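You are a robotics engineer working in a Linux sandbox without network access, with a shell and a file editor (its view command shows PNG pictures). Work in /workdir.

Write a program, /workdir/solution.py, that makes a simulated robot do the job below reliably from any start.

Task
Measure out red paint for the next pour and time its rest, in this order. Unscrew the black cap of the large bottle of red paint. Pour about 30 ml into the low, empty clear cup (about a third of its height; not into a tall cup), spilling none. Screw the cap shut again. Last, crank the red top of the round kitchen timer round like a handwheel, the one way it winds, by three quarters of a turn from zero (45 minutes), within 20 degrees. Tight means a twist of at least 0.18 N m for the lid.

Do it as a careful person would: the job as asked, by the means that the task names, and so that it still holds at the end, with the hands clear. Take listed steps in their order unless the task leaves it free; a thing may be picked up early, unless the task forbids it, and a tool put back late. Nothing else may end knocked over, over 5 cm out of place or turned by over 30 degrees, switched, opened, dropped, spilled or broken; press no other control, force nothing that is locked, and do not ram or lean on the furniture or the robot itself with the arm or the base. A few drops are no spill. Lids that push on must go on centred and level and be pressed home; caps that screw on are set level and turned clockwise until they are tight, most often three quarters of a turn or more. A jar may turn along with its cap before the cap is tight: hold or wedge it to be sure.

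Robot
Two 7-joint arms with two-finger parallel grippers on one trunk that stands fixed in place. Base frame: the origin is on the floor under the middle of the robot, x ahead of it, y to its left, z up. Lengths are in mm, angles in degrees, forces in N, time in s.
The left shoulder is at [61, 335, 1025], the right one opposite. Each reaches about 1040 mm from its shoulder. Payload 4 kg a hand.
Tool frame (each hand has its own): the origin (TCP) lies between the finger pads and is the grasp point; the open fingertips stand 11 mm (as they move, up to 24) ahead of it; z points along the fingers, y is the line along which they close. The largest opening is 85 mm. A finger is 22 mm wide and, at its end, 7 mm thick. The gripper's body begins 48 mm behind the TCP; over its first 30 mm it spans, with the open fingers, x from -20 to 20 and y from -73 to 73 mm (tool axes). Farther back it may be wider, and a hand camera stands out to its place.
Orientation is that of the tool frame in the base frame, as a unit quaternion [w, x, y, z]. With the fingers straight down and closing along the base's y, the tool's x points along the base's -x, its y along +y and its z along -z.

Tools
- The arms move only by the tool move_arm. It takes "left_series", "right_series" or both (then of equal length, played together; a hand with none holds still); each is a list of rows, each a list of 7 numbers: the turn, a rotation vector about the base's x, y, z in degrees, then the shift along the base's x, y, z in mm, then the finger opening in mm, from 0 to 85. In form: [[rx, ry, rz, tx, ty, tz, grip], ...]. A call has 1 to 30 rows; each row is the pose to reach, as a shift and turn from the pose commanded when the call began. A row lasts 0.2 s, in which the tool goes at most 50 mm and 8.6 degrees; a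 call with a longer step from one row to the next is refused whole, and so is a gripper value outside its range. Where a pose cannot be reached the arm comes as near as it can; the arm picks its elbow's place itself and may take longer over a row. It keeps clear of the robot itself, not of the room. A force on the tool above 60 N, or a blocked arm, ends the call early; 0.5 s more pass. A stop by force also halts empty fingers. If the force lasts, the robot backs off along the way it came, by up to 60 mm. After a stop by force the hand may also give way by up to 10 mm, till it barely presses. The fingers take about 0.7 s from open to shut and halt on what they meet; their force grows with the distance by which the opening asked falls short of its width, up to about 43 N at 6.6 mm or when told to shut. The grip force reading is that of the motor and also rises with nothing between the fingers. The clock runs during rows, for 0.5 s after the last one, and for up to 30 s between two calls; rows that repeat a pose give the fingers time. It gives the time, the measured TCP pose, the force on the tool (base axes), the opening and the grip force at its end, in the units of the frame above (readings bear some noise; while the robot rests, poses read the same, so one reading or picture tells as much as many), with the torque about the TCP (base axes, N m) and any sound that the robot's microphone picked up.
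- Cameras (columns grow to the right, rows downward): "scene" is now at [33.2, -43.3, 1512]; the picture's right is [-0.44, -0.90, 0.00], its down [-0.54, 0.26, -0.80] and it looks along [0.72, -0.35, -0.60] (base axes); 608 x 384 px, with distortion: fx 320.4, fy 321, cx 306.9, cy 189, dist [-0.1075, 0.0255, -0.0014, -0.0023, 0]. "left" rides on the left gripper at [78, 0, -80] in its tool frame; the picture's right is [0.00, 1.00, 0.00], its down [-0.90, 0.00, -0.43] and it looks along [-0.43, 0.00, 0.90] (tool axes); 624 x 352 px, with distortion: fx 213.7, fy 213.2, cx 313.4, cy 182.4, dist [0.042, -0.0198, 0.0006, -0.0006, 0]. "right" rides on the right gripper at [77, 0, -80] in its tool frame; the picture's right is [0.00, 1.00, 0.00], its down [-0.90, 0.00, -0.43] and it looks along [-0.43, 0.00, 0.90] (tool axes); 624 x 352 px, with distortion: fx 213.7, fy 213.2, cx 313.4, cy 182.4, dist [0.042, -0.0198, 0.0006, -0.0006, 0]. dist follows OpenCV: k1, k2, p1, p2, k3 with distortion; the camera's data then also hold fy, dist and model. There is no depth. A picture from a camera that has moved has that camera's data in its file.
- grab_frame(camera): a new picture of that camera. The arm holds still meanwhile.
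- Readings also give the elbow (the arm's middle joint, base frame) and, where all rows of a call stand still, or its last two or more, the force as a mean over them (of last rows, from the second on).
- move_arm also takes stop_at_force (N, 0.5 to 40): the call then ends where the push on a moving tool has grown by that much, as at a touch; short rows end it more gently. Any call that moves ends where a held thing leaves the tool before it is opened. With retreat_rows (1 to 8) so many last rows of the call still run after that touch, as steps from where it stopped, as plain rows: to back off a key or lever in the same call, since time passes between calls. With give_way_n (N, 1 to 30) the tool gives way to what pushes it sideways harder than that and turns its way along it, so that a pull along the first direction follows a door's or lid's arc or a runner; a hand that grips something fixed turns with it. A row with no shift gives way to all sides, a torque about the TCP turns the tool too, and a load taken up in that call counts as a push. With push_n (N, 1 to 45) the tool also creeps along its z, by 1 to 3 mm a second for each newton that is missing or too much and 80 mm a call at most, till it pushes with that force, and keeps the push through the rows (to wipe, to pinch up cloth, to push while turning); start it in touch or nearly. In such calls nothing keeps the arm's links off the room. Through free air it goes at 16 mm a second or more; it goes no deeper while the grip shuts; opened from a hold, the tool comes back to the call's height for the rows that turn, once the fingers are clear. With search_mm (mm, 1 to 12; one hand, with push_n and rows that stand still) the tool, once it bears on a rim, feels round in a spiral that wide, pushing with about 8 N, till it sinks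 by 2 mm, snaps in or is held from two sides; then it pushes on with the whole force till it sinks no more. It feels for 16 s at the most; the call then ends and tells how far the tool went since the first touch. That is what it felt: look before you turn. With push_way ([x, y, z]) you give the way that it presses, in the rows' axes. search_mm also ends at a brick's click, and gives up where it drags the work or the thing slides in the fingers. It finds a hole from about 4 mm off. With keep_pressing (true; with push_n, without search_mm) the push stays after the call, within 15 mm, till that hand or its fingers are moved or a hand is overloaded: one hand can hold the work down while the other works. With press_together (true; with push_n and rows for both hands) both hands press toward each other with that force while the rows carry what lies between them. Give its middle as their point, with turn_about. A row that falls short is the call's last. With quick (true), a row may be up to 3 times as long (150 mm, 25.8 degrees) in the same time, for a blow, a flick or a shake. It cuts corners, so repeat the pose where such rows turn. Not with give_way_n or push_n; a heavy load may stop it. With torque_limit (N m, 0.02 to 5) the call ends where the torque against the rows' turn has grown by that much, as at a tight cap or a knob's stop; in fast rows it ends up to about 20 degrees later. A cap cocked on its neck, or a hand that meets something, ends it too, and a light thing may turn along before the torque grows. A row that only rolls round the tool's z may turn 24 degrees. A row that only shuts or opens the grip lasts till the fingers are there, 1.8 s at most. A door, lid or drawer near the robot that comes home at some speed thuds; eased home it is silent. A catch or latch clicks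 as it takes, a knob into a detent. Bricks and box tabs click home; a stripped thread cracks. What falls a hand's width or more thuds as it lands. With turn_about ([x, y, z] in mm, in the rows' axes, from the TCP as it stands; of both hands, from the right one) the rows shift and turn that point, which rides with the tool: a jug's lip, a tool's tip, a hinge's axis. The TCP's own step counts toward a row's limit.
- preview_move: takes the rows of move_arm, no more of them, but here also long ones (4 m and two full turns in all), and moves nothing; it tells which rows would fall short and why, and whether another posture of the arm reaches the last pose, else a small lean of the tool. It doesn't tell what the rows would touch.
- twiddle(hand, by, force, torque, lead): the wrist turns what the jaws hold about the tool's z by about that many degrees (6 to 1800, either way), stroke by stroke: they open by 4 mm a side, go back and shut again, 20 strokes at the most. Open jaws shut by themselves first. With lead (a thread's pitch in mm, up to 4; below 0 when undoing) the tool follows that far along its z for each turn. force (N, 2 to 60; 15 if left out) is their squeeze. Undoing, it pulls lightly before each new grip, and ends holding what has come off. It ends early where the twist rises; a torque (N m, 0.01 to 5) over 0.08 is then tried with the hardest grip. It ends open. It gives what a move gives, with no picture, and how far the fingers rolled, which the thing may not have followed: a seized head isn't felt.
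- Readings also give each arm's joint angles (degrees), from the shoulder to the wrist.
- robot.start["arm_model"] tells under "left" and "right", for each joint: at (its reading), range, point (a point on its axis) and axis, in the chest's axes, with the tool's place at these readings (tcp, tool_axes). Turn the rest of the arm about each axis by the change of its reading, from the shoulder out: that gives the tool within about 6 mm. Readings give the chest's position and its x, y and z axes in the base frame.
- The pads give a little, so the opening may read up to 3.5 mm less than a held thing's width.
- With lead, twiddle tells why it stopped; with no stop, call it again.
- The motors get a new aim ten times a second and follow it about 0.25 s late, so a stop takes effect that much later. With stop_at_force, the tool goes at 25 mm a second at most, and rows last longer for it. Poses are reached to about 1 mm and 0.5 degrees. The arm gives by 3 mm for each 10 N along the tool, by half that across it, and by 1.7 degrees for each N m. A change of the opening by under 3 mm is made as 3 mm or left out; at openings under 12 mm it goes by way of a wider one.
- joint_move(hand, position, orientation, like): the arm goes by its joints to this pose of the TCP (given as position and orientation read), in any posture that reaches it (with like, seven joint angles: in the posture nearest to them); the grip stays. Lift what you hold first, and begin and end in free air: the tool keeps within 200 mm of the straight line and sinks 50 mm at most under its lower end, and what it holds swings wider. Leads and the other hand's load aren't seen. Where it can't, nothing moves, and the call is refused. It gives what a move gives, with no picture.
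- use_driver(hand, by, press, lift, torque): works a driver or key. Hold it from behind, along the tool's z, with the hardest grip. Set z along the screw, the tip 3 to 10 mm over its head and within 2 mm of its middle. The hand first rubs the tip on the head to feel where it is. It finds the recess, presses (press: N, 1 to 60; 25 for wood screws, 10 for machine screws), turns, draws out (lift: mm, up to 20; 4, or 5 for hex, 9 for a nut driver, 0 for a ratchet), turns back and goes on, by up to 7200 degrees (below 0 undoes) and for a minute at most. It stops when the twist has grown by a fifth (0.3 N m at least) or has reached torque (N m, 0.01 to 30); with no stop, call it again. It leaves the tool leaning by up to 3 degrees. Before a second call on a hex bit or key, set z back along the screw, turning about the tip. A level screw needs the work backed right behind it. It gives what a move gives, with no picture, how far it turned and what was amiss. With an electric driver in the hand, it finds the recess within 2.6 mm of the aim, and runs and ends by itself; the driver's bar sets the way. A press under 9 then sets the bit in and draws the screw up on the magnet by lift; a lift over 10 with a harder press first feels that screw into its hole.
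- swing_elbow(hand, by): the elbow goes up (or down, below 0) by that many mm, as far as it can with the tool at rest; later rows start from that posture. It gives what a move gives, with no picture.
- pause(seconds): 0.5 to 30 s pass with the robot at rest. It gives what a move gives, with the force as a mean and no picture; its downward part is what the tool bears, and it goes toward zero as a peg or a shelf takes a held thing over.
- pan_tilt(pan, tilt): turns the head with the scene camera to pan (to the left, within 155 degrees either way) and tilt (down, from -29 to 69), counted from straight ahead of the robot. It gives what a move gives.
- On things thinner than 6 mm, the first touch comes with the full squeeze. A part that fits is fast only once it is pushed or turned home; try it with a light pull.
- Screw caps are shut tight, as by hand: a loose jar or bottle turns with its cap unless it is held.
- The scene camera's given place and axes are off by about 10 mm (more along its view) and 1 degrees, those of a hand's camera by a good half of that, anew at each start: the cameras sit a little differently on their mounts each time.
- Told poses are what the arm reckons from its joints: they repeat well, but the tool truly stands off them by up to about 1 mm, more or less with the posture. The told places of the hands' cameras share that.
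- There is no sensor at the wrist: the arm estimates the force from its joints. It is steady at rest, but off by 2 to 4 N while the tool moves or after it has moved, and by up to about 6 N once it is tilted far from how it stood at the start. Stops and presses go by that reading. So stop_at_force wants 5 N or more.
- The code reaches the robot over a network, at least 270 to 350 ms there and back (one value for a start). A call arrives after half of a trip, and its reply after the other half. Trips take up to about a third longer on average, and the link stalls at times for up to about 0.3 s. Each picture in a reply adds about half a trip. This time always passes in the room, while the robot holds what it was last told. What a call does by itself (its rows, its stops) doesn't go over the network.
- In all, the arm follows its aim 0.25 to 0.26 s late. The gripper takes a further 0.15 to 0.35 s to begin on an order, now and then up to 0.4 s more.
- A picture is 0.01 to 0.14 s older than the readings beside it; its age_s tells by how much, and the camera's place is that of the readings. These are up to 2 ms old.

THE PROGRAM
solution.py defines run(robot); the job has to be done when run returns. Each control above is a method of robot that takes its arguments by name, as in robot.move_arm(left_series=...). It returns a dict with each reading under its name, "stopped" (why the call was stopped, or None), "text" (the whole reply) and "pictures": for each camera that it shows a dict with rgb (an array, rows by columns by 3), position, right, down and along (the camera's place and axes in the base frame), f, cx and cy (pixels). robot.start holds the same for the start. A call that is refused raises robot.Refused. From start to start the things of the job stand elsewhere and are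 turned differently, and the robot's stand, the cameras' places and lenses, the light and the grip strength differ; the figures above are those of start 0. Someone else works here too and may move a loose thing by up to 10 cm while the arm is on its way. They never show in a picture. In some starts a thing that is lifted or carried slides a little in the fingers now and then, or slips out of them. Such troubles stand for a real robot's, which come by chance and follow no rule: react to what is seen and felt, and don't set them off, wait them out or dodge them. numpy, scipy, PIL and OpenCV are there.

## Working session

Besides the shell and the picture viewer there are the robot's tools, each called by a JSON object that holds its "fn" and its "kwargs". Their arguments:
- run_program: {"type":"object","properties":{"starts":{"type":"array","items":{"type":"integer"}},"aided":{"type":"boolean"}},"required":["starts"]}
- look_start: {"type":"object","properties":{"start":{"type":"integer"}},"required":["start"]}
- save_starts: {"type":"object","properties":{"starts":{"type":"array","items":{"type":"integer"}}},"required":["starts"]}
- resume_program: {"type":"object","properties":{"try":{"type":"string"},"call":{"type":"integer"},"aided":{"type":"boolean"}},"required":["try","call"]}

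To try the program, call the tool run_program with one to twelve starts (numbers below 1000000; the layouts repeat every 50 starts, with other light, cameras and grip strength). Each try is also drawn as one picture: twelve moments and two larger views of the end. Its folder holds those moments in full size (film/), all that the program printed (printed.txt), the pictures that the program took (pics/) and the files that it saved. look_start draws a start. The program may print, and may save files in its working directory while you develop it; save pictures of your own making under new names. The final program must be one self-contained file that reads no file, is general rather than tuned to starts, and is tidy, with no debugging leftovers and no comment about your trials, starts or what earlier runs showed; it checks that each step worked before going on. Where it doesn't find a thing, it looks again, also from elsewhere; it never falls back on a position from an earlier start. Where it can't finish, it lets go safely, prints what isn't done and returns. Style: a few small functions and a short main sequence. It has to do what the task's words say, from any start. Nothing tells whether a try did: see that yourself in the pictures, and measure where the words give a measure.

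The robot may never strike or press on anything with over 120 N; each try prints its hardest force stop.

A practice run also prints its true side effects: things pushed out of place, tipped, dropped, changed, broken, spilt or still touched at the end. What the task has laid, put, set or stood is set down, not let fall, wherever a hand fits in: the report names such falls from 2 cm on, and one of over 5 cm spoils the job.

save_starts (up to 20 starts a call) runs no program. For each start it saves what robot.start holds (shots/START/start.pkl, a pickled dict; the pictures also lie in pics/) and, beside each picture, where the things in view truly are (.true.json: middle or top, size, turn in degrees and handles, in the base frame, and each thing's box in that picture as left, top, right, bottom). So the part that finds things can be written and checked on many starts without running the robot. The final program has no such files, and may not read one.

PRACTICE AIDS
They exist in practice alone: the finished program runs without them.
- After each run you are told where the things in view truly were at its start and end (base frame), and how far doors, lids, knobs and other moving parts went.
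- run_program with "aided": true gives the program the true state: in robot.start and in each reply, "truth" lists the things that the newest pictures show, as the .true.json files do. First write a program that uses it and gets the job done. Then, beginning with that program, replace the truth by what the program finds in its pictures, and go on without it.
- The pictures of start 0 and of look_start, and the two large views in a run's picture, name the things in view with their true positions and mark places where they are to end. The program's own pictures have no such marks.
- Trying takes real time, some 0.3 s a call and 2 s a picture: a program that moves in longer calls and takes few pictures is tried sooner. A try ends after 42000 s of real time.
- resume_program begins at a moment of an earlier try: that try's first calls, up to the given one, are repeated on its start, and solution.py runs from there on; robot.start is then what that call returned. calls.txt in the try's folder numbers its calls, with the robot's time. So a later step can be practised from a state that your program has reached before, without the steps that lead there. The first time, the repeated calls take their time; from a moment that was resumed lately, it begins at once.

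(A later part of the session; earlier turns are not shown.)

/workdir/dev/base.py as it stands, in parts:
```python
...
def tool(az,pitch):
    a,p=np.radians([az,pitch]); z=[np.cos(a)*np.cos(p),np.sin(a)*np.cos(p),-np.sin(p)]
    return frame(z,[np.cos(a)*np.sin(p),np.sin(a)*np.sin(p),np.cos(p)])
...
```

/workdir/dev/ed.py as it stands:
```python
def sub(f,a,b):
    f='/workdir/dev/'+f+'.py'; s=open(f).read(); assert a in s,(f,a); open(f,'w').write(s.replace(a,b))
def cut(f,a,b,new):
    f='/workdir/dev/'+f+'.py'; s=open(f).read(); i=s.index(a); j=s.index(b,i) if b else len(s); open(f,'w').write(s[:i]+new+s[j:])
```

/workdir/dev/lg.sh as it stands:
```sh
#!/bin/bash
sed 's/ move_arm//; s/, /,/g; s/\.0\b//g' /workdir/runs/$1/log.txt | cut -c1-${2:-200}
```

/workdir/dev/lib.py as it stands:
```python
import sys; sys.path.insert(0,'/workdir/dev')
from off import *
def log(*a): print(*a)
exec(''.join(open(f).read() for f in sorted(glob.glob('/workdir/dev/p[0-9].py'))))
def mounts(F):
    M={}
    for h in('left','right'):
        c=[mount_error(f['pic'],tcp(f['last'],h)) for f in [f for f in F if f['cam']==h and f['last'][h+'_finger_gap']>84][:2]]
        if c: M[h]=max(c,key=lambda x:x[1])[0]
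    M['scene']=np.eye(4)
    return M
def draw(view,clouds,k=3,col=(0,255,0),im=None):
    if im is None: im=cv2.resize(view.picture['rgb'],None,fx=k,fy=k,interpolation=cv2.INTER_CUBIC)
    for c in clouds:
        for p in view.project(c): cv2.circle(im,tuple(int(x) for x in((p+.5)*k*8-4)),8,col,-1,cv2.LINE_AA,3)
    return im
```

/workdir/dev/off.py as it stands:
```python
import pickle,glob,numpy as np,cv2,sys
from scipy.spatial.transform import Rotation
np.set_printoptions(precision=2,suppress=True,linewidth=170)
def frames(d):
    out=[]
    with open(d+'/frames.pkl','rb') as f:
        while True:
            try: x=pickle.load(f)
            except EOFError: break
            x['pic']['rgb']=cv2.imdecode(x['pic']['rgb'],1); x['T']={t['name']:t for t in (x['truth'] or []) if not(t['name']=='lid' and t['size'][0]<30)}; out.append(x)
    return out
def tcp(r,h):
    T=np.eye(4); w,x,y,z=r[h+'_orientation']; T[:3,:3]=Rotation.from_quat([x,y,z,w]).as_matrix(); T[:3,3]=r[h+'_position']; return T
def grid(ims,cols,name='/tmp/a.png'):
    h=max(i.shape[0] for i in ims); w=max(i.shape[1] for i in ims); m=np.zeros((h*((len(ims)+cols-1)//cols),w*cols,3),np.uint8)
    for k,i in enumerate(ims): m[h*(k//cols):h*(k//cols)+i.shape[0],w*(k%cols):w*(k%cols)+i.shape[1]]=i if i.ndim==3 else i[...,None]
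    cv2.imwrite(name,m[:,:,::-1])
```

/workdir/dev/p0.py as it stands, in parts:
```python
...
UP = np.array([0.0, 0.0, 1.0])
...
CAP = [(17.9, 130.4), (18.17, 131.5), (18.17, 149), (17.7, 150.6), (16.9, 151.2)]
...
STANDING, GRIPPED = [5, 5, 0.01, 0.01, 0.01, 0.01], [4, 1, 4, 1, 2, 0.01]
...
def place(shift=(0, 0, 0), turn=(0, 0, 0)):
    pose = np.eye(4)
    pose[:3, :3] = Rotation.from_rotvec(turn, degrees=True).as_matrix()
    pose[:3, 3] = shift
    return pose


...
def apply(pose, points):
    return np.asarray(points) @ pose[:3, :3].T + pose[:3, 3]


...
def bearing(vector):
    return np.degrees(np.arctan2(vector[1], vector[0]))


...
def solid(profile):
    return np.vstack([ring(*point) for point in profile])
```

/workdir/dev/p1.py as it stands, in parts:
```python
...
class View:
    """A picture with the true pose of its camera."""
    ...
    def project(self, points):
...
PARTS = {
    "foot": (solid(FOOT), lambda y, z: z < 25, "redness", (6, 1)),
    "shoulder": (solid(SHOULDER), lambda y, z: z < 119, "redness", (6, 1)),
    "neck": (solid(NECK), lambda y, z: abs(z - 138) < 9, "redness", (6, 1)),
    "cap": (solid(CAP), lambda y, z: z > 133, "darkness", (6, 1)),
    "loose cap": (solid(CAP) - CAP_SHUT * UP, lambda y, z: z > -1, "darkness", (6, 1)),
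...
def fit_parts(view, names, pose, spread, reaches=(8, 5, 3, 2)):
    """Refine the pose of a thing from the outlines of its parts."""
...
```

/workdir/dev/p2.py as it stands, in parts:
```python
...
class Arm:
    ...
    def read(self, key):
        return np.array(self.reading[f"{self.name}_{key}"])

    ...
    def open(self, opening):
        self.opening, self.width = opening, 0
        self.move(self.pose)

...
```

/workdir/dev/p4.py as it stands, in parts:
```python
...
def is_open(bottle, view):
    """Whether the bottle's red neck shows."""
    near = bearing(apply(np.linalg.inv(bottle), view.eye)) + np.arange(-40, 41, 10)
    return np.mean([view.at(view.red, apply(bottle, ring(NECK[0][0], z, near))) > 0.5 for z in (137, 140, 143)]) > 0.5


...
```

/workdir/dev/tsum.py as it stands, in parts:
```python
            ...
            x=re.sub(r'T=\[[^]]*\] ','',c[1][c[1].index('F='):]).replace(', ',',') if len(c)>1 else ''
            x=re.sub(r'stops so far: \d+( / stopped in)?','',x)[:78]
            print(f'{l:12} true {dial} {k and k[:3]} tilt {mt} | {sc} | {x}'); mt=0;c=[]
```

View /workdir/runs/025_start5/film.png

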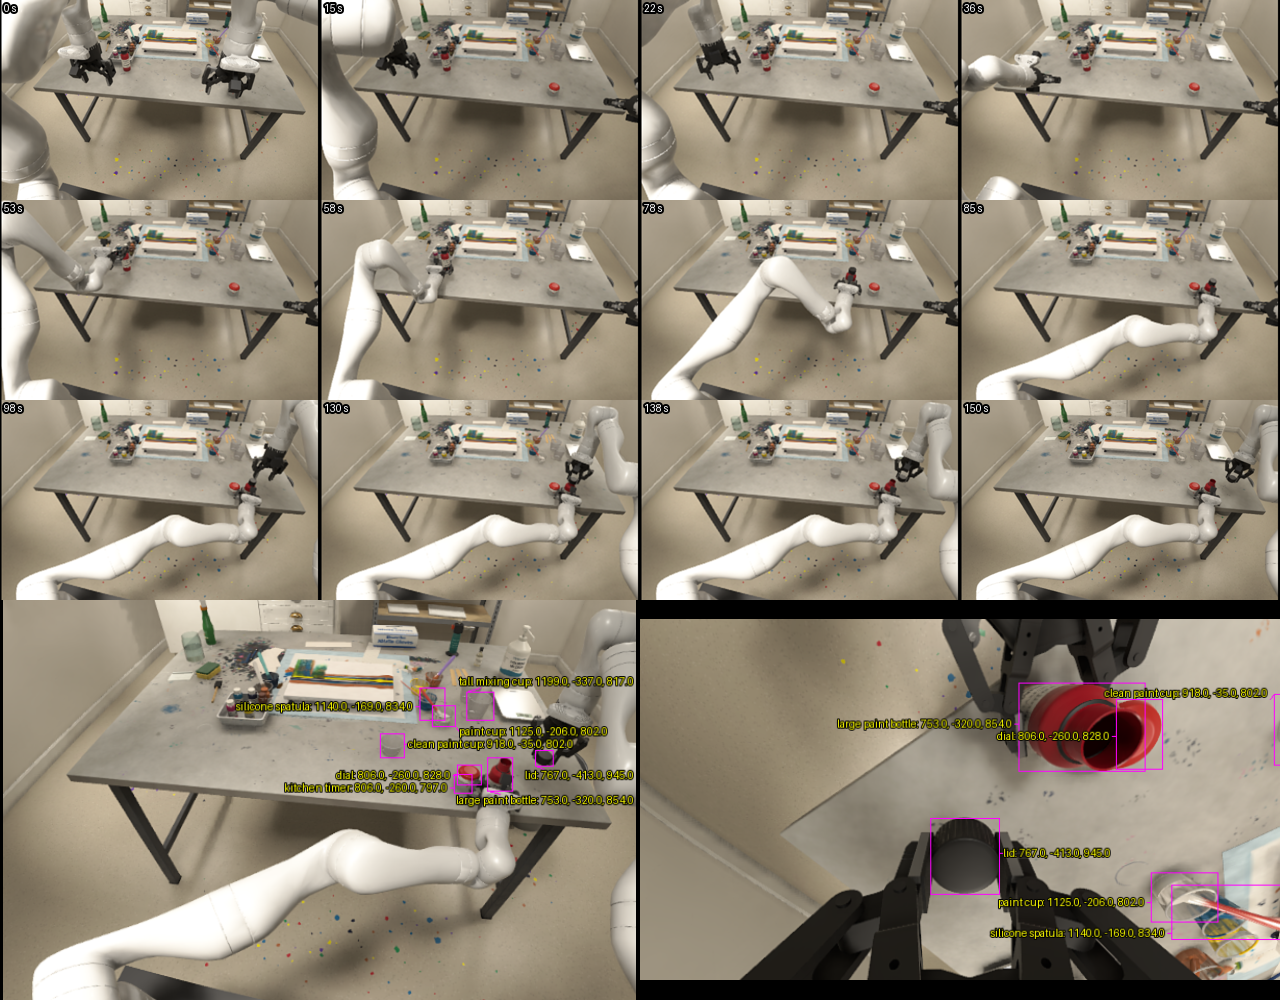

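```bash
cd /workdir; python3 dev/sum.py runs/025_start{17,19} | cut -c1-260; dev/lg.sh 025_start20 200 | grep -A12 -m1 "lay_cap" | sed 's/stops so far: //; s/open_bottle>//'; grep -E "^(locate cap|survey)" runs/025_start20/log.txt | head -6 | cut -c1-220; python3 -c "
import pickle,numpy as np
L=pickle.load(open('dev/lay.pkl','rb'))
print([(i,round(float(e[0]),2),int(e[1])) for i,(e,P) in enumerate(L)])"
```

```text
== runs/025_start17
 survey [[(cu 0.97) (ti 0.98) (bo 0.99)] [(cu 0.87) (ca 1.0) (ti 0.98) (bo 1.0)]]
 locate bot:0.73/0.87 bot:0.86/0.86 cup:1.0/0.99 cup:0.98/0.99 cap:0.83/0.99 bot:0.89/0.88 bot:0.93/0.85 cap:0.85/0.99 tim:1.0/0.99 tim:0.96/0.99 tim:0.99/0.99 tim:0.96/0.99 tim:1.0/0.99 tim:0.97/0.99 tim:1.0/0.99 tim:0.98/0.99 tim:1.0/0.99 tim:0.97/0.99 tim:0
 slid 0.67*3:-0.6 0.63*12:-1.7 0.68*3:-1.6 0.53*12:-1.5 0.53*12:-1.5 0.72:0.2 0.76:-0.3 0.71:0.3 0.78:-0.1 0.78:-0.3 0.78:-0.1 0.73:-0.2 0.61*12:0. 0.71:0.5 0.74:1.9 0.71:-0.3 0.78:0.4 0.53*12:-1.2 0.58*12:-0.4 0.61*12:0. 0.77:-0.3 0.72:1.5
 dose 85:11.4 85:13.0 85:13.9 85:15.1 85:14.7 85.5:17.7 85.5:18.2 85.5:18.2 86.0:21.7 86.0:21.3 86.5:23.5 86.5:25.4 86.5:26.3 | [29.6] seat ['-1.0'] gap ['[0.1 -0.1 0.]']
  #43 ttle>unscrew><genexpr>>twiddle  rolled: -340.0 / strokes: 3 / st: it has come off 
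  #137 close_bottle>fetch_cap  st in row 6 (right hand): the held thing left the tool; the commanded pose is now the measured one
  TROUBLE screw the cap shut the right hand lost what it held
  #178 close_bottle  st in row 10 (right hand): the force on the tool changed by as much as was asked; the commanded pose now lies
  #182 close_bottle><genexpr>>twiddle  rolled: 260.0 / strokes: 4 / st: torque asked for
  #212 wind_timer>crank  stops so far: 1 / st in row 30 (right hand): the arm was blocked; the commanded pose is now the measured one
  #221 wind_timer>crank  stops so far: 2 / st in row 30 (right hand): the arm was blocked (hand on something outside); the commanded p
  #230 wind_timer>crank  stops so far: 3 / st in row 30 (right hand): the arm was blocked (hand on something outside); the commanded p
  #239 wind_timer>crank  stops so far: 4 / st in row 30 (right hand): the arm was blocked (hand on something outside); the commanded p
 wound -1.2 58.7 118.6 180.3 245.2 273.5
== runs/025_start19
 survey [[(ti 1.0) (cu 0.99) (bo 0.95)] [(bo 0.97) (ti 1.0) (cu 0.97)] [(bo 0.98) (ca 0.95) (ti 0.98) (cu 0.99)] [(bo 0.99) (ca 0.93) (ti 1.0) (cu 0.82)]]
 locate bot:0.84/0.85 bot:0.94/0.83 bot:0.92/0.87 bot:0.92/0.84 bot:0.89/0.87 bot:0.94/0.8 cup:1.0/0.99 cup:1.0/0.99 cap:0.24/0.57 bot:0.9/0.87 bot:0.92/0.84 cap:0.31/0.59 tim:1.0/0.99 tim:0.94/0.99 tim:0.97/0.99 tim:0.94/0.99 tim:0.96/0.99 tim:0.95/0.99 tim:0
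 slid 0.59*12:-0.2 0.61*12:0.2 0.58*12:-0.3 0.43*12:-2.4 0.48*12:-1.6 0.71:0.3 0.68:-0.1 0.73:0.8 0.73:0.1 0.68:1.2 0.68:0.8 0.73:0.2 0.71:-0.1 0.69:0.1 0.67:1.6 0.7:0.5 0.69:0.7 0.56*12:0.5 0.55*12:-0.3 0.64*8:-0.1 0.65*9:0.3 0.62*12:1.7
 dose 85:11.8 85:12.2 85:13.5 85:13.9 85:13.9 85.5:16.0 85.5:17.7 85.5:17.7 86.0:19.5 86.0:20.4 86.0:20.8 86.0:20.4 86.5:23.1 86.5:24.0 86.5:24.0 87.0:26.3 | [30.1] seat ['-5.0'] gap ['[0.1 0. 0.2]']
  TROUBLE unscrew the cap the bottle has slid in the fingers
  #63 ttle>unscrew><genexpr>>twiddle  rolled: -350.0 / strokes: 3 / st: it has come off 
  #65 open_bottle>lay_cap  heard: thud / st in row 17 (right hand): the held thing left the tool; the commanded pose is now the measured
  TROUBLE unscrew the cap the right hand lost what it held
  TROUBLE screw the cap shut the cap is no longer where it was
  #224 close_bottle><genexpr>>twiddle  rolled: 260.0 / strokes: 4 / st: torque asked for
  #254 wind_timer>crank  stops so far: 1 / st in row 30 (right hand): the arm was blocked (hand on something outside); the commanded p
  #263 wind_timer>crank  stops so far: 2 / st in row 30 (right hand): the arm was blocked (hand on something outside); the commanded p
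  #272 wind_timer>crank  stops so far: 3 / st in row 30 (right hand): the arm was blocked (hand on something outside); the commanded p
  #281 wind_timer>crank  stops so far: 4 / st in row 30 (right hand): the arm was blocked (hand on something outside); the commanded p
 wound 2.2 67.9 135.0 197.7 263.2 273.7
#45 t=127.1 lay_cap right p=[636.4,-420,814.5] F=[-0.4,0.7,0.9] T=[-0.23,-0.19,0.07] gap=35.6 J=[-19,52,-20,73,19,58,165] 
#45   truth dial [693,-420,828] y t 0.6; lid [640,-421,803] y89 t45 ; kitchen [693,-420,797] y130 t0 
#46 t=129 lay_cap right p=[636.4,-419.8,811.9] F=[-1.1,1,-0.2] T=[-0.09,-0.14,-0.05] gap=35.6 J=[-19,52,-20,73,19,58,165] stopped in row 5 (right hand): the force on the tool changed by as
#46   truth lid [640,-421,800] y89 t45 
#47 t=130.4 lay_cap>withdraw>open right p=[636.4,-419.7,811.8] F=[-1,0.8,-0.2] T=[-0.07,-0.14,-0.05] gap=60.8 J=[-19,52,-20,73,19,58,165] 
#47   truth lid [642,-421,800] y90 t39 
#48 t=131.8 lay_cap>withdraw right p=[636.1,-419.4,839.9] F=[-0.4,1.1,1] T=[-0.23,-0.13,0.03] gap=60.8 J=[-20,50,-21,72,18,61,165] 
#49 t=138.7 lay_cap>withdraw>park>travel right p=[636.8,-419.4,1019.4] F=[-0.9,1,0.9] T=[-0.19,-0.17,0] gap=85.2 J=[-4,40,12,54,-8,86,17] 
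#50 t=144.1 lay_cap>withdraw>park>travel joint_move right p=[535.7,-426,1019.8] F=[-2.8,2.1,-0.4] T=[-0.33,-0.6,-0.26] gap=85.2 J=[-80,15,-68,127,-16,0,35] 
#51 t=145.1 lay_cap>withdraw>park>travel right p=[520.3,-420.5,1019.5] F=[-2.8,0.1,0.3] T=[-0.12,-0.53,-0.01] gap=85.2 J=[-88,14,-75,130,-16,0,35] 
in_hand neck 1 0.93 mid [ 693.  -240.4  854.6] cap [ 693.  -240.3  921.6] lean [-0.1  0. ] slid [ 0.5  0.3 -0.1]
#53 t=148.3 pour>carry left p=[692.9,-240.5,900.3] F=[2.7,2.3,-1.6] T=[-0.22,-0.01,-0.38] gap=49.6 J=[32,66,-17,83,2,-51,15] 
#53   truth large p [694,-240,902] y118 t0 
survey {'timer': ([680.0, -417.5], 1.0), 'cup': ([817.5, 20.0], 0.9100000262260437), 'bottle': ([860.0, 130.0], 0.949999988079071)}
locate cap [ 617.5 -417.5] 0.51 [ 623.1 -420.1] 0.14
survey {'cap': ([650.0, -422.5], 0.9800000190734863), 'timer': ([692.5, -420.0], 1.0), 'cup': ([815.0, 22.5], 0.7799999713897705), 'bottle': ([697.5, -247.5], 0.9700000286102295)}
locate cap [ 630. -420.] 0.2 [ 640.8 -421.3] 0.31
survey {'cap': ([650.0, -422.5], 0.9700000286102295), 'timer': ([692.5, -420.0], 1.0), 'cup': ([817.5, 22.5], 0.8199999928474426), 'bottle': ([697.5, -245.0], 1.0)}
locate cap [ 630. -420.] 0.21 [ 641.5 -421.1] 0.25
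[(0, 0.04, 652), (1, 0.08, 616), (2, -0.03, 662), (3, 0.05, 662), (4, 0.04, 636), (5, -0.07, 688), (6, 0.1, 640), (7, -0.1, 684), (8, 0.08, 678), (9, 0.09, 642), (10, 0.03, 594), (11, 0.04, 664), (12, -0.03, 604), (13, -0.1, 612), (14, 0.12, 660), (15, 0.02, 594), (16, -0.02, 654), (17, 0.0, 672), (18, -0.08, 632), (19, 0.1, 660), (20, 0.12, 648), (21, -0.02, 678), (22, -0.08, 612), (23, 0.12, 676), (24, 0.03, 594), (25, 0.07, 644), (26, 0.04, 604), (27, 0.04, 680), (28, 0.04, 596), (29, 0.1, 646)]
```

```bash
cd /workdir; dev/lg.sh 025_start19 190 | sed 's/stops so far: //; s/open_bottle>//; s/close_bottle>//; s/ T=\[[^]]*\]//' | grep -B9 -A5 -E "^TROUBLE"; echo; dev/lg.sh 025_start17 190 | sed 's/stops so far: //; s/open_bottle>//; s/close_bottle>//; s/ T=\[[^]]*\]//' | grep -B9 -A3 -E "^TROUBLE"
```

```text
#30 t=76 present>carry left p=[687.8,-239.4,899.3] F=[1.4,-0.8,-0.4] gap=49.1 J=[21,72,-38,84,3,-51,35] 
#30   truth large p [687,-239,901] y29 t0 ; lid [687,-240,968] y29 t0 
#31   truth large p [687,-240,901] y29 t0 
in_hand cap 12 0.58 mid [ 686.6 -239.3  901.1] cap [ 686.7 -239.5  968.1] lean [ 0.1 -0.2] slid [-0.3  0.7 -0.9]
#32 t=80.5 present>set_down left p=[687.4,-240.8,853] F=[1.8,-1.6,4.6] gap=49.1 J=[22,78,-37,82,6,-54,34] 
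#32   truth large p [687,-241,854] y29 t0 ; lid [687,-241,921] y29 t0 
#33 t=82.8 present>set_down>open left p=[687.4,-240.8,852.8] F=[1.6,-1.8,3] gap=69.6 J=[22,78,-37,82,6,-54,34] 
#33   truth large p [688,-240,854] y29 t0 ; lid [688,-240,921] y29 t0 
in_hand cap 12 0.43 mid [ 687.8 -239.9  852.5] cap [ 687.6 -239.7  919.5] lean [-0.2  0.2] slid [-2.4 -0.9  0. ]
TROUBLE unscrew the cap the bottle has slid in the fingers
#35 t=85.2 let_go>withdraw>open left p=[687.4,-240.8,853] F=[1.3,-1.9,3] gap=85.3 J=[22,78,-37,82,6,-54,34] 
#36 t=87.4 let_go>withdraw left p=[639.4,-195.6,887.2] F=[3.2,-3.6,1.2] gap=85.3 J=[19,70,-37,98,4,-63,34] 
#37 t=89 let_go>withdraw>park>travel left p=[638.9,-195.9,1020.3] F=[2.4,-2,0.9] gap=85.3 J=[17,54,-41,100,-6,-51,36] 
#38 t=94.2 let_go>withdraw>park>travel joint_move left p=[535.7,426.1,1019.9] F=[-1,-1.1,3.1] gap=85.3 J=[-80,15,-68,127,-10,1,28] 
#39 t=95.2 let_go>withdraw>park>travel left p=[520.3,420.3,1020.2] F=[0,-0.8,1.4] gap=85.3 J=[-88,14,-75,130,-10,0,28] 
--
#61 t=139.6 unscrew right p=[687.5,-239.5,933.2] F=[-0.7,1,-0.4] gap=60.3 J=[14,50,17,50,-13,81,7] 
#62 t=141.2 unscrew>take right p=[687.3,-239.6,933.3] F=[0.3,-0.7,0.5] gap=35.6 J=[14,51,17,49,-13,82,7] 
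#62   truth lid [688,-239,921] y30 t0 
#63 t=167.5 unscrew><genexpr>>twiddle twiddle right p=[687.3,-240.7,940.8] F=[-1.1,1,-2.2] gap=35.6 J=[0,52,-24,48,19,82,161] fingers rolled: -350 / strokes
#63   truth large p [687,-240,854] y32 t0 ; lid [687,-240,929] y20 t0 
#64 t=169.1 unscrew right p=[687,-240.6,959.7] F=[-0.4,1.7,-0.3] gap=35.6 J=[0,51,-24,46,18,85,162] 
#64   truth lid [687,-240,948] y20 t0 
#65 t=173.2 lay_cap right p=[682.2,-499.3,879.3] F=[-2.6,0.3,-0.4] gap=0 J=[-31,61,-45,50,39,80,175] heard: thud / stopped in row 17 (right hand): the held thing 
#65   truth lid [617,-470,790] y15 t0 
TROUBLE unscrew the cap the right hand lost what it held
#66 t=174.8 let_go>withdraw>open right p=[682.1,-499,879.1] F=[-2.6,0.4,-0.5] gap=24.8 J=[-30,61,-45,50,39,80,175] 
#67 t=176.2 let_go>withdraw right p=[681.6,-498.9,907.7] F=[-0.3,0.4,-0.8] gap=24.8 J=[-31,60,-49,48,41,85,175] 
#68 t=183 let_go>withdraw>park>travel right p=[661.4,-493.3,1020.6] F=[0.6,-1,1] gap=85.3 J=[-26,50,-34,39,26,95,8] 
#69 t=188.8 let_go>withdraw>park>travel joint_move right p=[535.4,-425.6,1020.1] F=[-0.4,2.7,-1.5] gap=85.3 J=[-80,15,-68,127,-11,1,29] 
#70 t=189.8 let_go>withdraw>park>travel right p=[519.9,-420.2,1020.4] F=[0,3,-2.3] gap=85.3 J=[-88,14,-76,130,-11,0,29] 
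--
#174 t=323.6 present>close_on_bottle>take left p=[688.1,-238.8,852.1] F=[1.6,-1.9,0.8] gap=48.9 J=[32,72,-18,82,4,-55,15] 
#174   truth large p [689,-239,854] y33 t0 
in_hand neck 1 0.7 mid [ 688.4 -238.8  854.6] cap [ 688.5 -238.6  921.6] lean [0.1 0.1] slid [ 0.5 -0.2  0.1]
#176 t=325.6 fetch_cap>travel right p=[535.4,-425.7,1019.7] F=[-2.2,0.8,-1.9] gap=60.3 J=[-80,14,-68,127,-13,1,32] 
#176   truth large p [688,-239,854] y33 t0 
#177 t=330.8 fetch_cap>travel joint_move right p=[619.9,-472.8,1019.6] F=[-2.6,-1,0] gap=60.3 J=[-14,39,1,56,-1,86,1] 
#177   truth large p [689,-239,854] y33 t0 
#178 t=332.6 fetch_cap>travel right p=[619.9,-472.2,864.1] F=[-2.2,0.9,0.9] gap=60.3 J=[-14,45,1,73,-1,62,1] 
locate cap [ 617.5 -472.5] 0.24 [ 616.1 -470.4] 0.57
TROUBLE screw the cap shut the cap is no longer where it was
#180 t=334.5 let_go>withdraw>open right p=[619.8,-472.3,864.2] F=[-2.2,1.3,0.5] gap=85.3 J=[-14,45,1,73,-1,62,1] 
#181 t=335.9 let_go>withdraw right p=[620.4,-472.1,892.3] F=[-1.2,0.6,-1.7] gap=85.3 J=[-14,44,1,70,-1,66,1] 
#182 t=337.5 let_go>withdraw>park>travel right p=[619.8,-472.8,1019.7] F=[0.5,0.7,-0.8] gap=85.3 J=[-14,39,1,55,-1,86,1] 
#183 t=342.7 let_go>withdraw>park>travel joint_move right p=[535.7,-426.1,1020] F=[-4.3,1.5,-1.6] gap=85.3 J=[-80,15,-68,127,-15,0,34] 
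#183   truth large p [688,-239,854] y33 t0 

#131 t=254.8 fetch_cap>travel right p=[728.2,-400.1,864.5] F=[0.7,0.8,1.4] gap=60.5 J=[-3,60,11,42,-10,79,5] 
locate cap [ 727.5 -400. ] 0.83 [ 727.9 -400.1] 0.99
#133 t=258.2 fetch_cap right p=[728.2,-400.1,804.3] F=[-0.3,0.7,0.9] gap=60.5 J=[-2,63,11,47,-10,71,5] 
#134 t=259.8 fetch_cap>take right p=[728.1,-400.5,804] F=[-0.3,0.5,1] gap=36 J=[-2,63,11,47,-10,71,5] 
#134   truth lid [729,-401,791] y37 t0 
#136 t=262.6 fetch_cap right p=[727.7,-400.6,844.8] F=[-1,0.1,1.5] gap=36 J=[-3,60,11,44,-10,76,5] 
#136   truth lid [729,-401,831] y37 t0 
#137 t=264.5 fetch_cap right p=[725.2,-370.8,917.8] F=[0,0.3,0.1] gap=0 J=[-1,57,10,38,-9,85,7] stopped in row 6 (right hand): the held thing left the tool;
#137   truth lid [721,-420,790] y37 t0 
TROUBLE screw the cap shut the right hand lost what it held
#138 t=266.2 let_go>withdraw>open right p=[725.3,-370.6,918.3] F=[0.8,0.1,0.1] gap=24.8 J=[-1,57,10,38,-9,85,7] 
#139 t=267.8 let_go>withdraw right p=[725.3,-370.8,945.7] F=[-0.6,0.8,1.1] gap=24.8 J=[-1,57,10,34,-9,90,6] 
#140 t=269.8 let_go>withdraw>park>travel right p=[679.4,-368.5,1019.5] F=[-0.2,0.2,0.6] gap=85.2 J=[0,47,10,41,-8,93,7] 
```

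```bash
cd /workdir; grep -h mount runs/025_start{17,19}/log.txt | head -8; python3 - <<'E'
exec(open('dev/lib.py').read())
ims=[]
for d,ns in (('runs/025_start19',(27,34)),('runs/025_start17',(31,34))):
    F=frames(d); M=mounts(F)
    fs=[f for f in F if 'in_hand' in f['who']]
    for f in (fs[0],fs[3]):
        v=View(f['pic'],M[f['cam']]); c=f['T']['large paint bottle']['centre']
        g=place(np.array(c)-[0,0,74])
        p,s=fit_parts(v,['shoulder','cap'],g,GRIPPED,(12,8,5,3,2))
        print(f['n'],s,(p[:3,3]-g[:3,3]),[ (lambda r:(round(r[1],2),(r[0][:3,3]-g[:3,3]).round(1)))(fit_parts(v,[k],g,[4,4,4,.01,.01,.01],(12,8,5,3,2))) for k in('shoulder','cap')])
        cl=[]
        for k in('shoulder','cap'):
            P=apply(p,PARTS[k][0]); h=cv2.convexHull(v.project(P).astype(np.float32),returnPoints=False)[:,0]; cl.append(P[h])
        im=draw(v,cl,k=2); ims.append(im[0:600,330:930])
grid(ims,2)
E
```

```text
mount left [(array([-5.6, -0.5,  7.6]), 0.78), (array([-6.1, -0. ,  7.2]), 0.76)]
mount right [(array([  1.3,  -0.7, -11.7]), 0.94), (array([  2.1,  -0.4, -11.9]), 0.98)]
mount left [(array([-5.3, -0.2,  6.9]), 0.78), (array([-5.8, -0.1,  6.3]), 0.76)]
mount right [(array([  1.3,  -0.7, -11.8]), 0.94), (array([  1.8,  -0.5, -11.9]), 0.98)]
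mount left [(array([-1.7, -3.3, 13.1]), 0.57), (array([-2. , -3.5, 12.6]), 0.61)]
mount right [(array([ 1.4, -1.3,  4.4]), 0.71), (array([ 1.4, -1.2,  4.3]), 0.76)]
mount left [(array([-1.8, -3.7, 13. ]), 0.57), (array([-1.8, -3.4, 12.6]), 0.61)]
mount right [(array([ 1.2, -1.3,  4.3]), 0.71), (array([ 1.6, -1. ,  3.9]), 0.78)]
27 0.43902439024390244 [-0.92  0.44 -1.54] [(np.float64(0.64), array([-0.8,  0.8,  0.7])), (np.float64(0.65), array([-0.6,  0.9, -1.7]))]
34 0.4171779141104294 [ 0.14 -0.29 -1.61] [(np.float64(0.62), array([-0.5,  0.2,  0.2])), (np.float64(0.59), array([-0.4,  0.4, -2.2]))]
27 0.5521472392638037 [ 0.08 -0.59 -1.96] [(np.float64(0.68), array([-0.4, -0.2,  0.2])), (np.float64(0.81), array([-0.1, -0.2, -2. ]))]
34 0.5276073619631901 [-0.56  0.94 -1.25] [(np.float64(0.67), array([-0.2, -0.4,  0.2])), (np.float64(0.75), array([-0.2, -0.6, -1.6]))]
```

View /tmp/a.png

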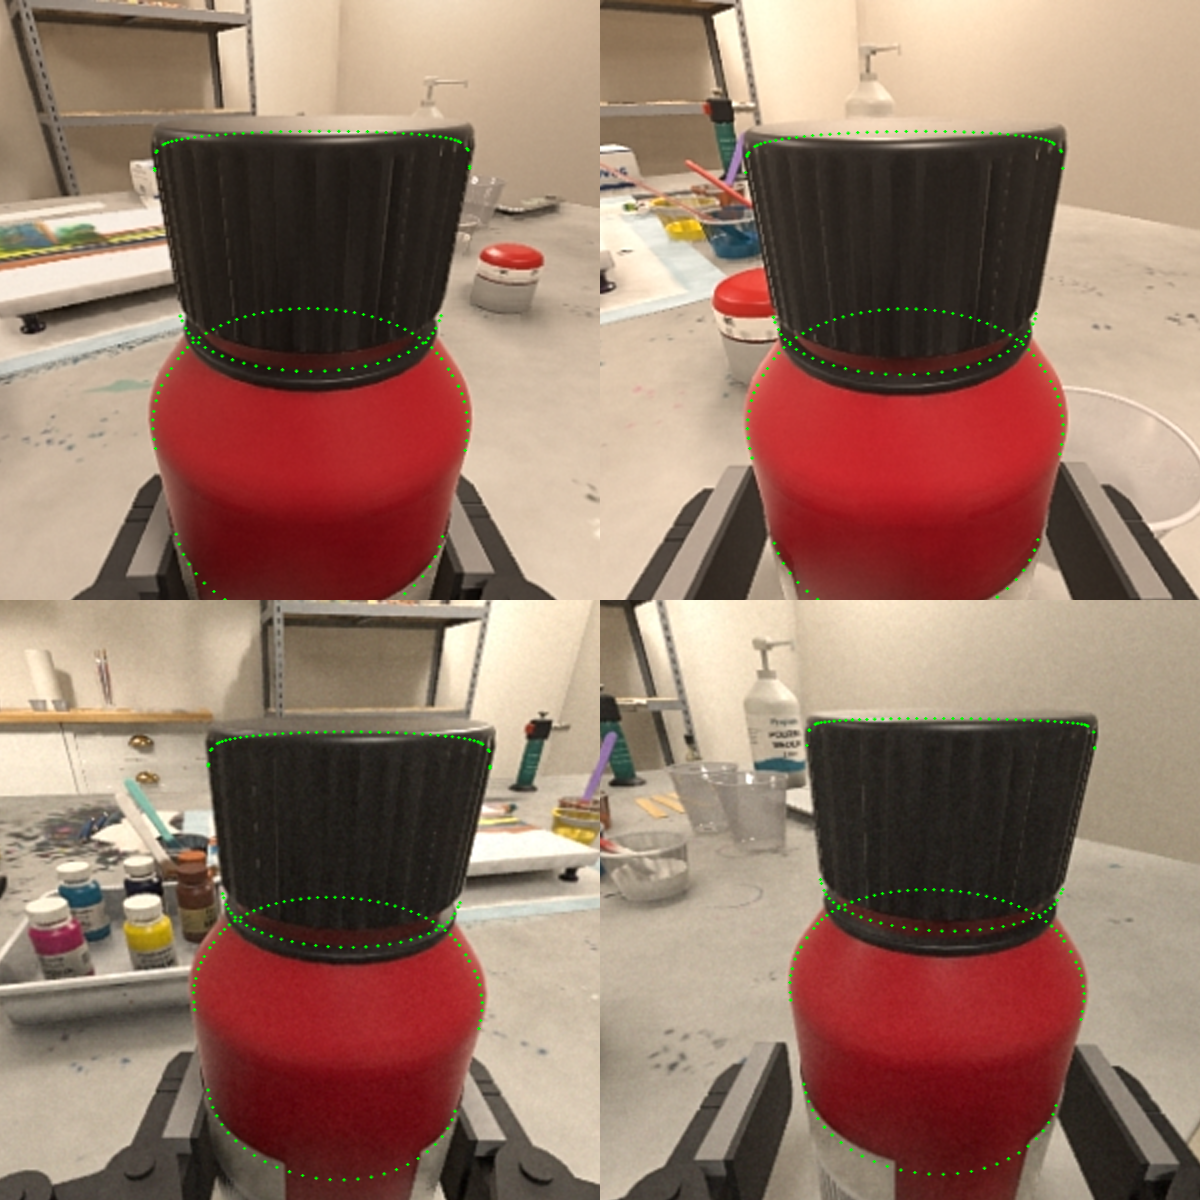

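```bash
cd /workdir; python3 - <<'E'
import sys; sys.path.insert(0,'dev')
from ed import *
sub('p1','''"cap": (solid(CAP), lambda y, z: z > 133,''','''"cap": (solid(CAP), lambda y, z: abs(z - 141) < 7.5,''')
E
cat > dev/thand.py <<'E'
exec(open('dev/lib.py').read())
from multiprocessing import Pool
def one(d):
    F=frames(d); M=mounts(F); R={'cap':[],'neck':[]}; W=[]
    rng=np.random.default_rng(0)
    for f in F:
        if 'in_hand' not in f['who'] or 'large paint bottle' not in f['T']: continue
        t=f['T']['large paint bottle']
        if t['tilt']>0: continue
        v=View(f['pic'],M[f['cam']]); tool=tcp(f['last'],f['cam'])
        g=place(np.array(t['centre'])-[0,0,74],bearing(tool[:3,2])*UP)
        top='neck' if is_open(g,v) else 'cap'
        p,s=fit_parts(v,['shoulder',top],g@place(rng.normal(0,1,3)*[1.5,.3,1.5]),GRIPPED,(12,8,5,3,2))
        R[top].append([s,*apply(np.linalg.inv(g)@p,130*UP)-130*UP])
        p,s=fit_parts(v,['shoulder',top],g@place([rng.choice([-9,0,9]),0,rng.choice([-9,9])]),GRIPPED,(12,8,5,3,2))
        e=np.linalg.norm(apply(np.linalg.inv(g)@p,130*UP)-130*UP)
        if e>3: W.append((round(float(s),2),round(float(e))))
    return d[5:]+' '+' '.join(f'{k}: share {np.min(r,0)[0]:.2f}-{np.max(r,0)[0]:.2f} err {np.abs(r).max(0)[1:].round(1)}' for k,r in R.items() if r)+' wrong '+str(sorted(W)[-3:])
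for l in Pool(4).map(one,sys.argv[1:]): print(l)
E
nproc; python3 dev/thand.py runs/025*
```

```text
2
025_start10 cap: share 0.71-0.82 err [1.7 1.6 1.9] neck: share 0.63-0.81 err [2.8 2.3 1.7] wrong [(0.5, 7), (0.63, 3), (0.63, 4)]
025_start11 cap: share 0.68-0.90 err [0.8 0.7 1.2] neck: share 0.74-0.88 err [0.7 0.8 1.2] wrong [(0.26, 3), (0.27, 8), (0.36, 7)]
025_start13 cap: share 0.93-0.95 err [0.5 0.5 0.5] neck: share 0.83-0.98 err [0.8 0.5 0.5] wrong [(0.33, 14)]
025_start14 cap: share 0.83-0.97 err [1.  0.7 0.9] neck: share 0.80-0.94 err [1.2 0.7 1.1] wrong [(0.24, 12), (0.34, 13), (0.36, 16)]
025_start15 cap: share 0.89-0.97 err [0.8 0.5 0.3] neck: share 0.84-0.94 err [0.2 0.6 0.3] wrong [(0.36, 13), (0.43, 7), (0.45, 13)]
025_start16 cap: share 0.87-0.98 err [0.9 0.6 0.8] neck: share 0.85-0.94 err [0.5 0.9 0.5] wrong [(0.2, 18), (0.33, 15)]
025_start17 cap: share 0.72-0.78 err [0.7 0.9 0.5] neck: share 0.60-0.78 err [1.2 0.8 0.8] wrong [(0.16, 14), (0.24, 8), (0.3, 9)]
025_start18 cap: share 0.93-0.97 err [1.1 1.3 1.1] neck: share 0.92-0.98 err [0.9 1.6 0.8] wrong [(0.31, 15), (0.39, 12)]
025_start19 cap: share 0.66-0.74 err [1.1 0.9 0.8] neck: share 0.67-0.73 err [0.9 0.8 1.1] wrong [(0.16, 9), (0.17, 10)]
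025_start20 cap: share 0.84-0.93 err [0.6 1.3 0.5] neck: share 0.89-0.94 err [0.7 1.7 0.6] wrong [(0.28, 17), (0.3, 12)]
025_start5 cap: share 0.88-0.92 err [0.9 0.6 0.6] wrong [(0.29, 13)]
025_start8 cap: share 0.69-0.77 err [1.6 0.6 0.9] neck: share 0.64-0.83 err [1.3 0.6 1. ] wrong [(0.23, 8), (0.26, 17), (0.31, 6)]
```

```bash
cd /workdir; grep -h mount runs/025_start*/log.txt | grep left | awk '!s[substr($0,1,30)]++' | cut -c1-110 | head -16; python3 - <<'E'
exec(open('dev/lib.py').read())
ims=[]
d='runs/025_start10'
F=frames(d); M=mounts(F)
for f in F:
    if 'in_hand' not in f['who'] or 'large paint bottle' not in f['T']: continue
    t=f['T']['large paint bottle']
    if t['tilt']>0: continue
    v=View(f['pic'],M[f['cam']]); tool=tcp(f['last'],f['cam'])
    g=place(np.array(t['centre'])-[0,0,74],bearing(tool[:3,2])*UP)
    top='neck' if is_open(g,v) else 'cap'
    p,s=fit_parts(v,['shoulder',top],g,GRIPPED,(12,8,5,3,2))
    print(f['n'],top,round(s,2),apply(np.linalg.inv(g)@p,130*UP)-130*UP,apply(np.linalg.inv(g)@p,0*UP))
    cl=[]
    for k in('shoulder',top):
        P=apply(p,PARTS[k][0]); h=cv2.convexHull(v.project(P).astype(np.float32),returnPoints=False)[:,0]; cl.append(P[h])
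    im=draw(v,cl,k=2); ims.append(im[50:600,380:880])
grid([ims[i] for i in(0,6,8,11,12,13)],3)
E
```

```text
mount left [(array([-1.6, -5.5, -2.9]), 0.76), (array([-3.1, -5.5, -3.5]), 0.78)]
mount left [(array([ 1.1, -3.4, 15.5]), 0.47), (array([ 0.8, -3. , 15. ]), 0.47)]
mount left [(array([8. , 1. , 7.8]), 0.73), (array([7.2, 0.5, 7.4]), 0.76)]
mount left [(array([ 3.8, -6.7, -5.4]), 0.8), (array([ 4.1, -6.9, -5.7]), 0.78)]
mount left [(array([1. , 1.1, 3.2]), 0.82), (array([0.9, 1.1, 3.2]), 0.86)]
mount left [(array([-5.2, -3.9, -7.6]), 0.84), (array([-6. , -3.5, -7.5]), 0.84)]
mount left [(array([-5.6, -0.5,  7.6]), 0.78), (array([-6.1, -0. ,  7.2]), 0.76)]
mount left [(array([-5.3, -0.2,  6.9]), 0.78), (array([-5.8, -0.1,  6.3]), 0.76)]
mount left [(array([  1.5,   1.6, -19.2]), 0.92), (array([  0.2,   1.6, -19.8]), 0.96)]
mount left [(array([-1.7, -3.3, 13.1]), 0.57), (array([-2. , -3.5, 12.6]), 0.61)]
mount left [(array([-1.8, -3.7, 13. ]), 0.57), (array([-1.8, -3.4, 12.6]), 0.61)]
mount left [(array([-1.9, -3.6, 12.8]), 0.59), (array([-2.1, -3.9, 12.8]), 0.61)]
mount left [(array([-1. , -3.9, 13. ]), 0.57), (array([-1.4, -3.5, 12.6]), 0.61)]
mount left [(array([-1.5, -5.6, -6.9]), 0.82), (array([-1.9, -6. , -7. ]), 0.82)]
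mount left [(array([-1.4, -5.8, -7.5]), 0.82), (array([-1.7, -5.8, -7.5]), 0.82)]
mount left [(array([-1.1, -5.8, -7.6]), 0.82), (array([-2.1, -5.7, -7.2]), 0.82)]
27 cap 0.78 [-0.22 -1.48  1.18] [ 0.19 -1.79  1.18]
29 cap 0.8 [-1.16 -1.38  1.16] [-1.35 -1.37  1.16]
31 cap 0.81 [-1.67 -1.02  1.64] [-1.62 -1.24  1.64]
34 cap 0.79 [-1.32 -1.5   1.87] [-1.28 -1.43  1.87]
37 cap 0.82 [-1.48 -1.6   1.81] [-1.79 -2.31  1.81]
53 neck 0.81 [-1.13 -0.89  1.72] [-1.23 -1.12  1.72]
55 neck 0.81 [-1.2  -0.65  1.21] [-1.61 -0.8   1.21]
57 neck 0.82 [-0.68 -1.89  1.1 ] [-3.81 -1.14  1.14]
59 neck 0.79 [ 0.19 -1.37  1.35] [-0.68 -0.85  1.36]
117 neck 0.66 [-2.14 -1.56  0.57] [9.68 1.03 1.14]
119 neck 0.62 [-2.06 -2.19  1.75] [ 3.71 -0.12  1.9 ]
121 neck 0.65 [-2.31 -1.82  1.49] [ 7.31 -0.2   1.86]
124 neck 0.78 [-1.76 -1.82  1.43] [-1.18 -1.78  1.43]
127 neck 0.77 [-1.41 -0.55  1.64] [-1.22 -1.17  1.65]
149 cap 0.75 [-0.97 -1.    1.87] [-1.64 -1.01  1.87]
151 cap 0.77 [-0.72 -1.22  1.77] [-1.44 -1.13  1.77]
153 cap 0.77 [-0.56 -1.61  1.57] [-1.33 -1.33  1.58]
155 cap 0.73 [ 0.39 -0.6   1.33] [ 0.31 -0.59  1.33]
158 cap 0.71 [ 0.04 -0.67  0.78] [ 0.63 -0.6   0.78]
```

View /tmp/a.png

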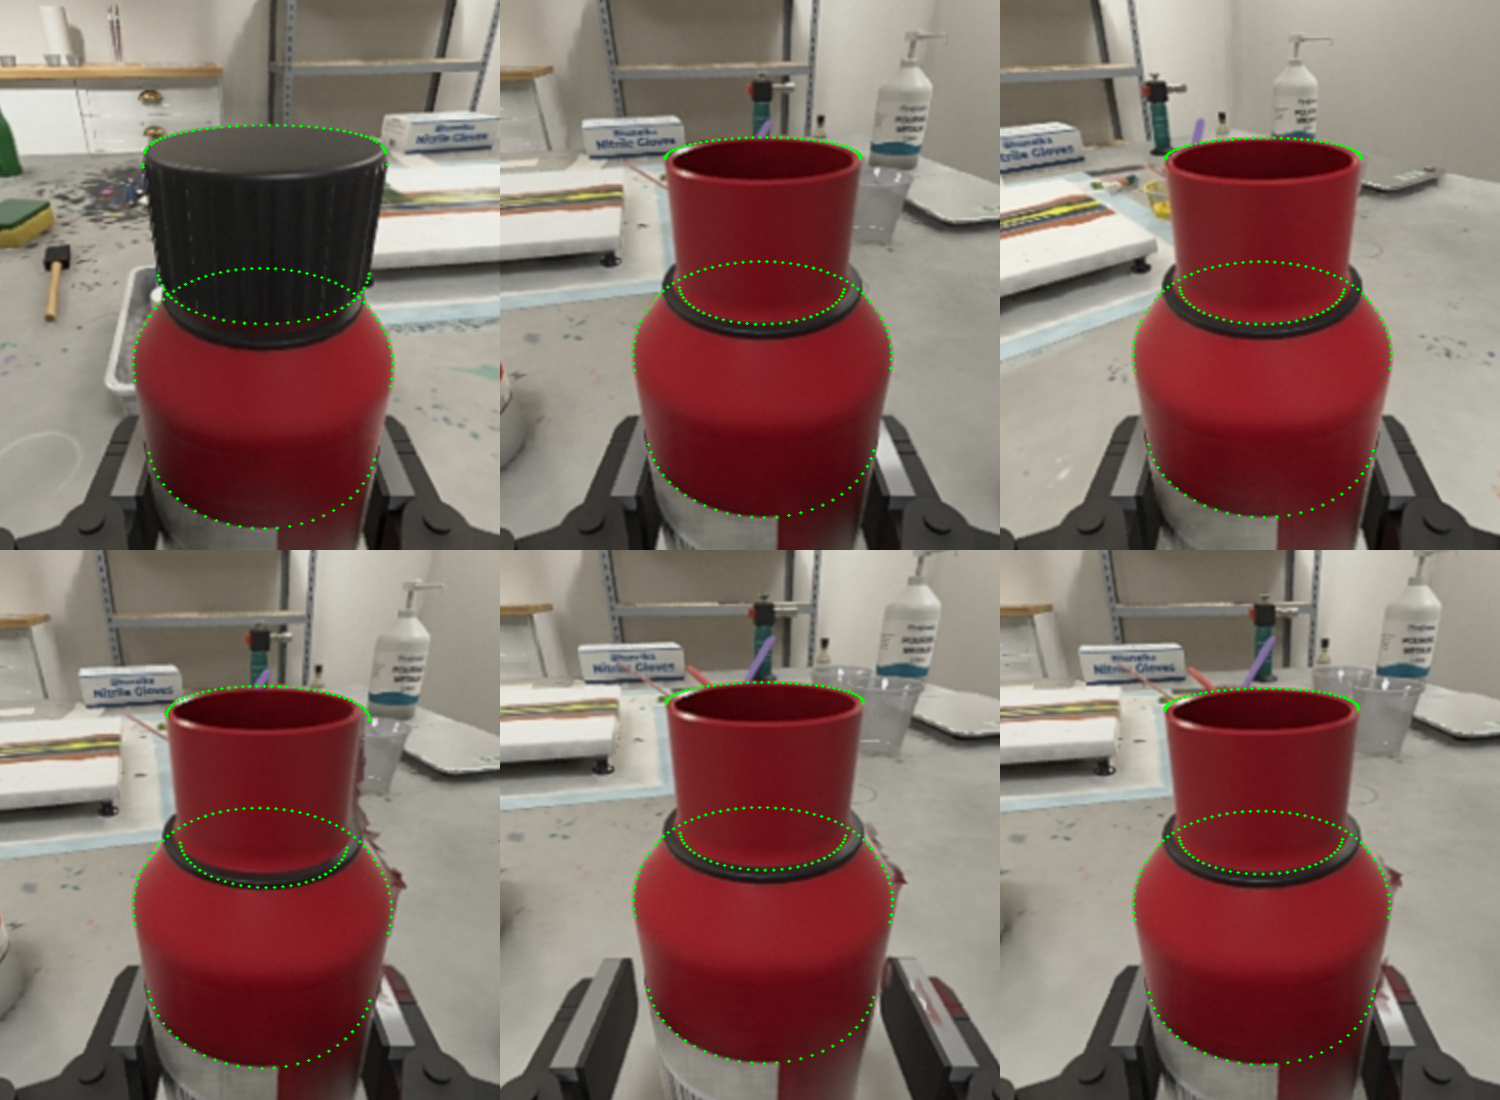

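```bash
cd /workdir; cat > dev/drib.py <<'E'
exec(open('dev/lib.py').read())
ims=[]
for d in sys.argv[1:]:
    F=frames(d)
    fs=[f for f in F if f['who'].startswith('close_bottle') and 'in_hand' in f['who']]
    ds=[f for f in F if 'dose' in f['who'] and 'look' in f['who']]
    if not fs: continue
    a=fs[0]['pic']['rgb'][50:330,200:430].copy(); cv2.putText(a,d[9:],(2,14),0,.5,(0,0,255),1)
    b=cv2.resize(ds[-1]['pic']['rgb'][60:200,255:370],None,fx=2,fy=2,interpolation=cv2.INTER_CUBIC)
    ims.append(np.hstack([a,b]))
grid(ims,3)
E
python3 dev/drib.py runs/025*
```

```text
(no output)
```

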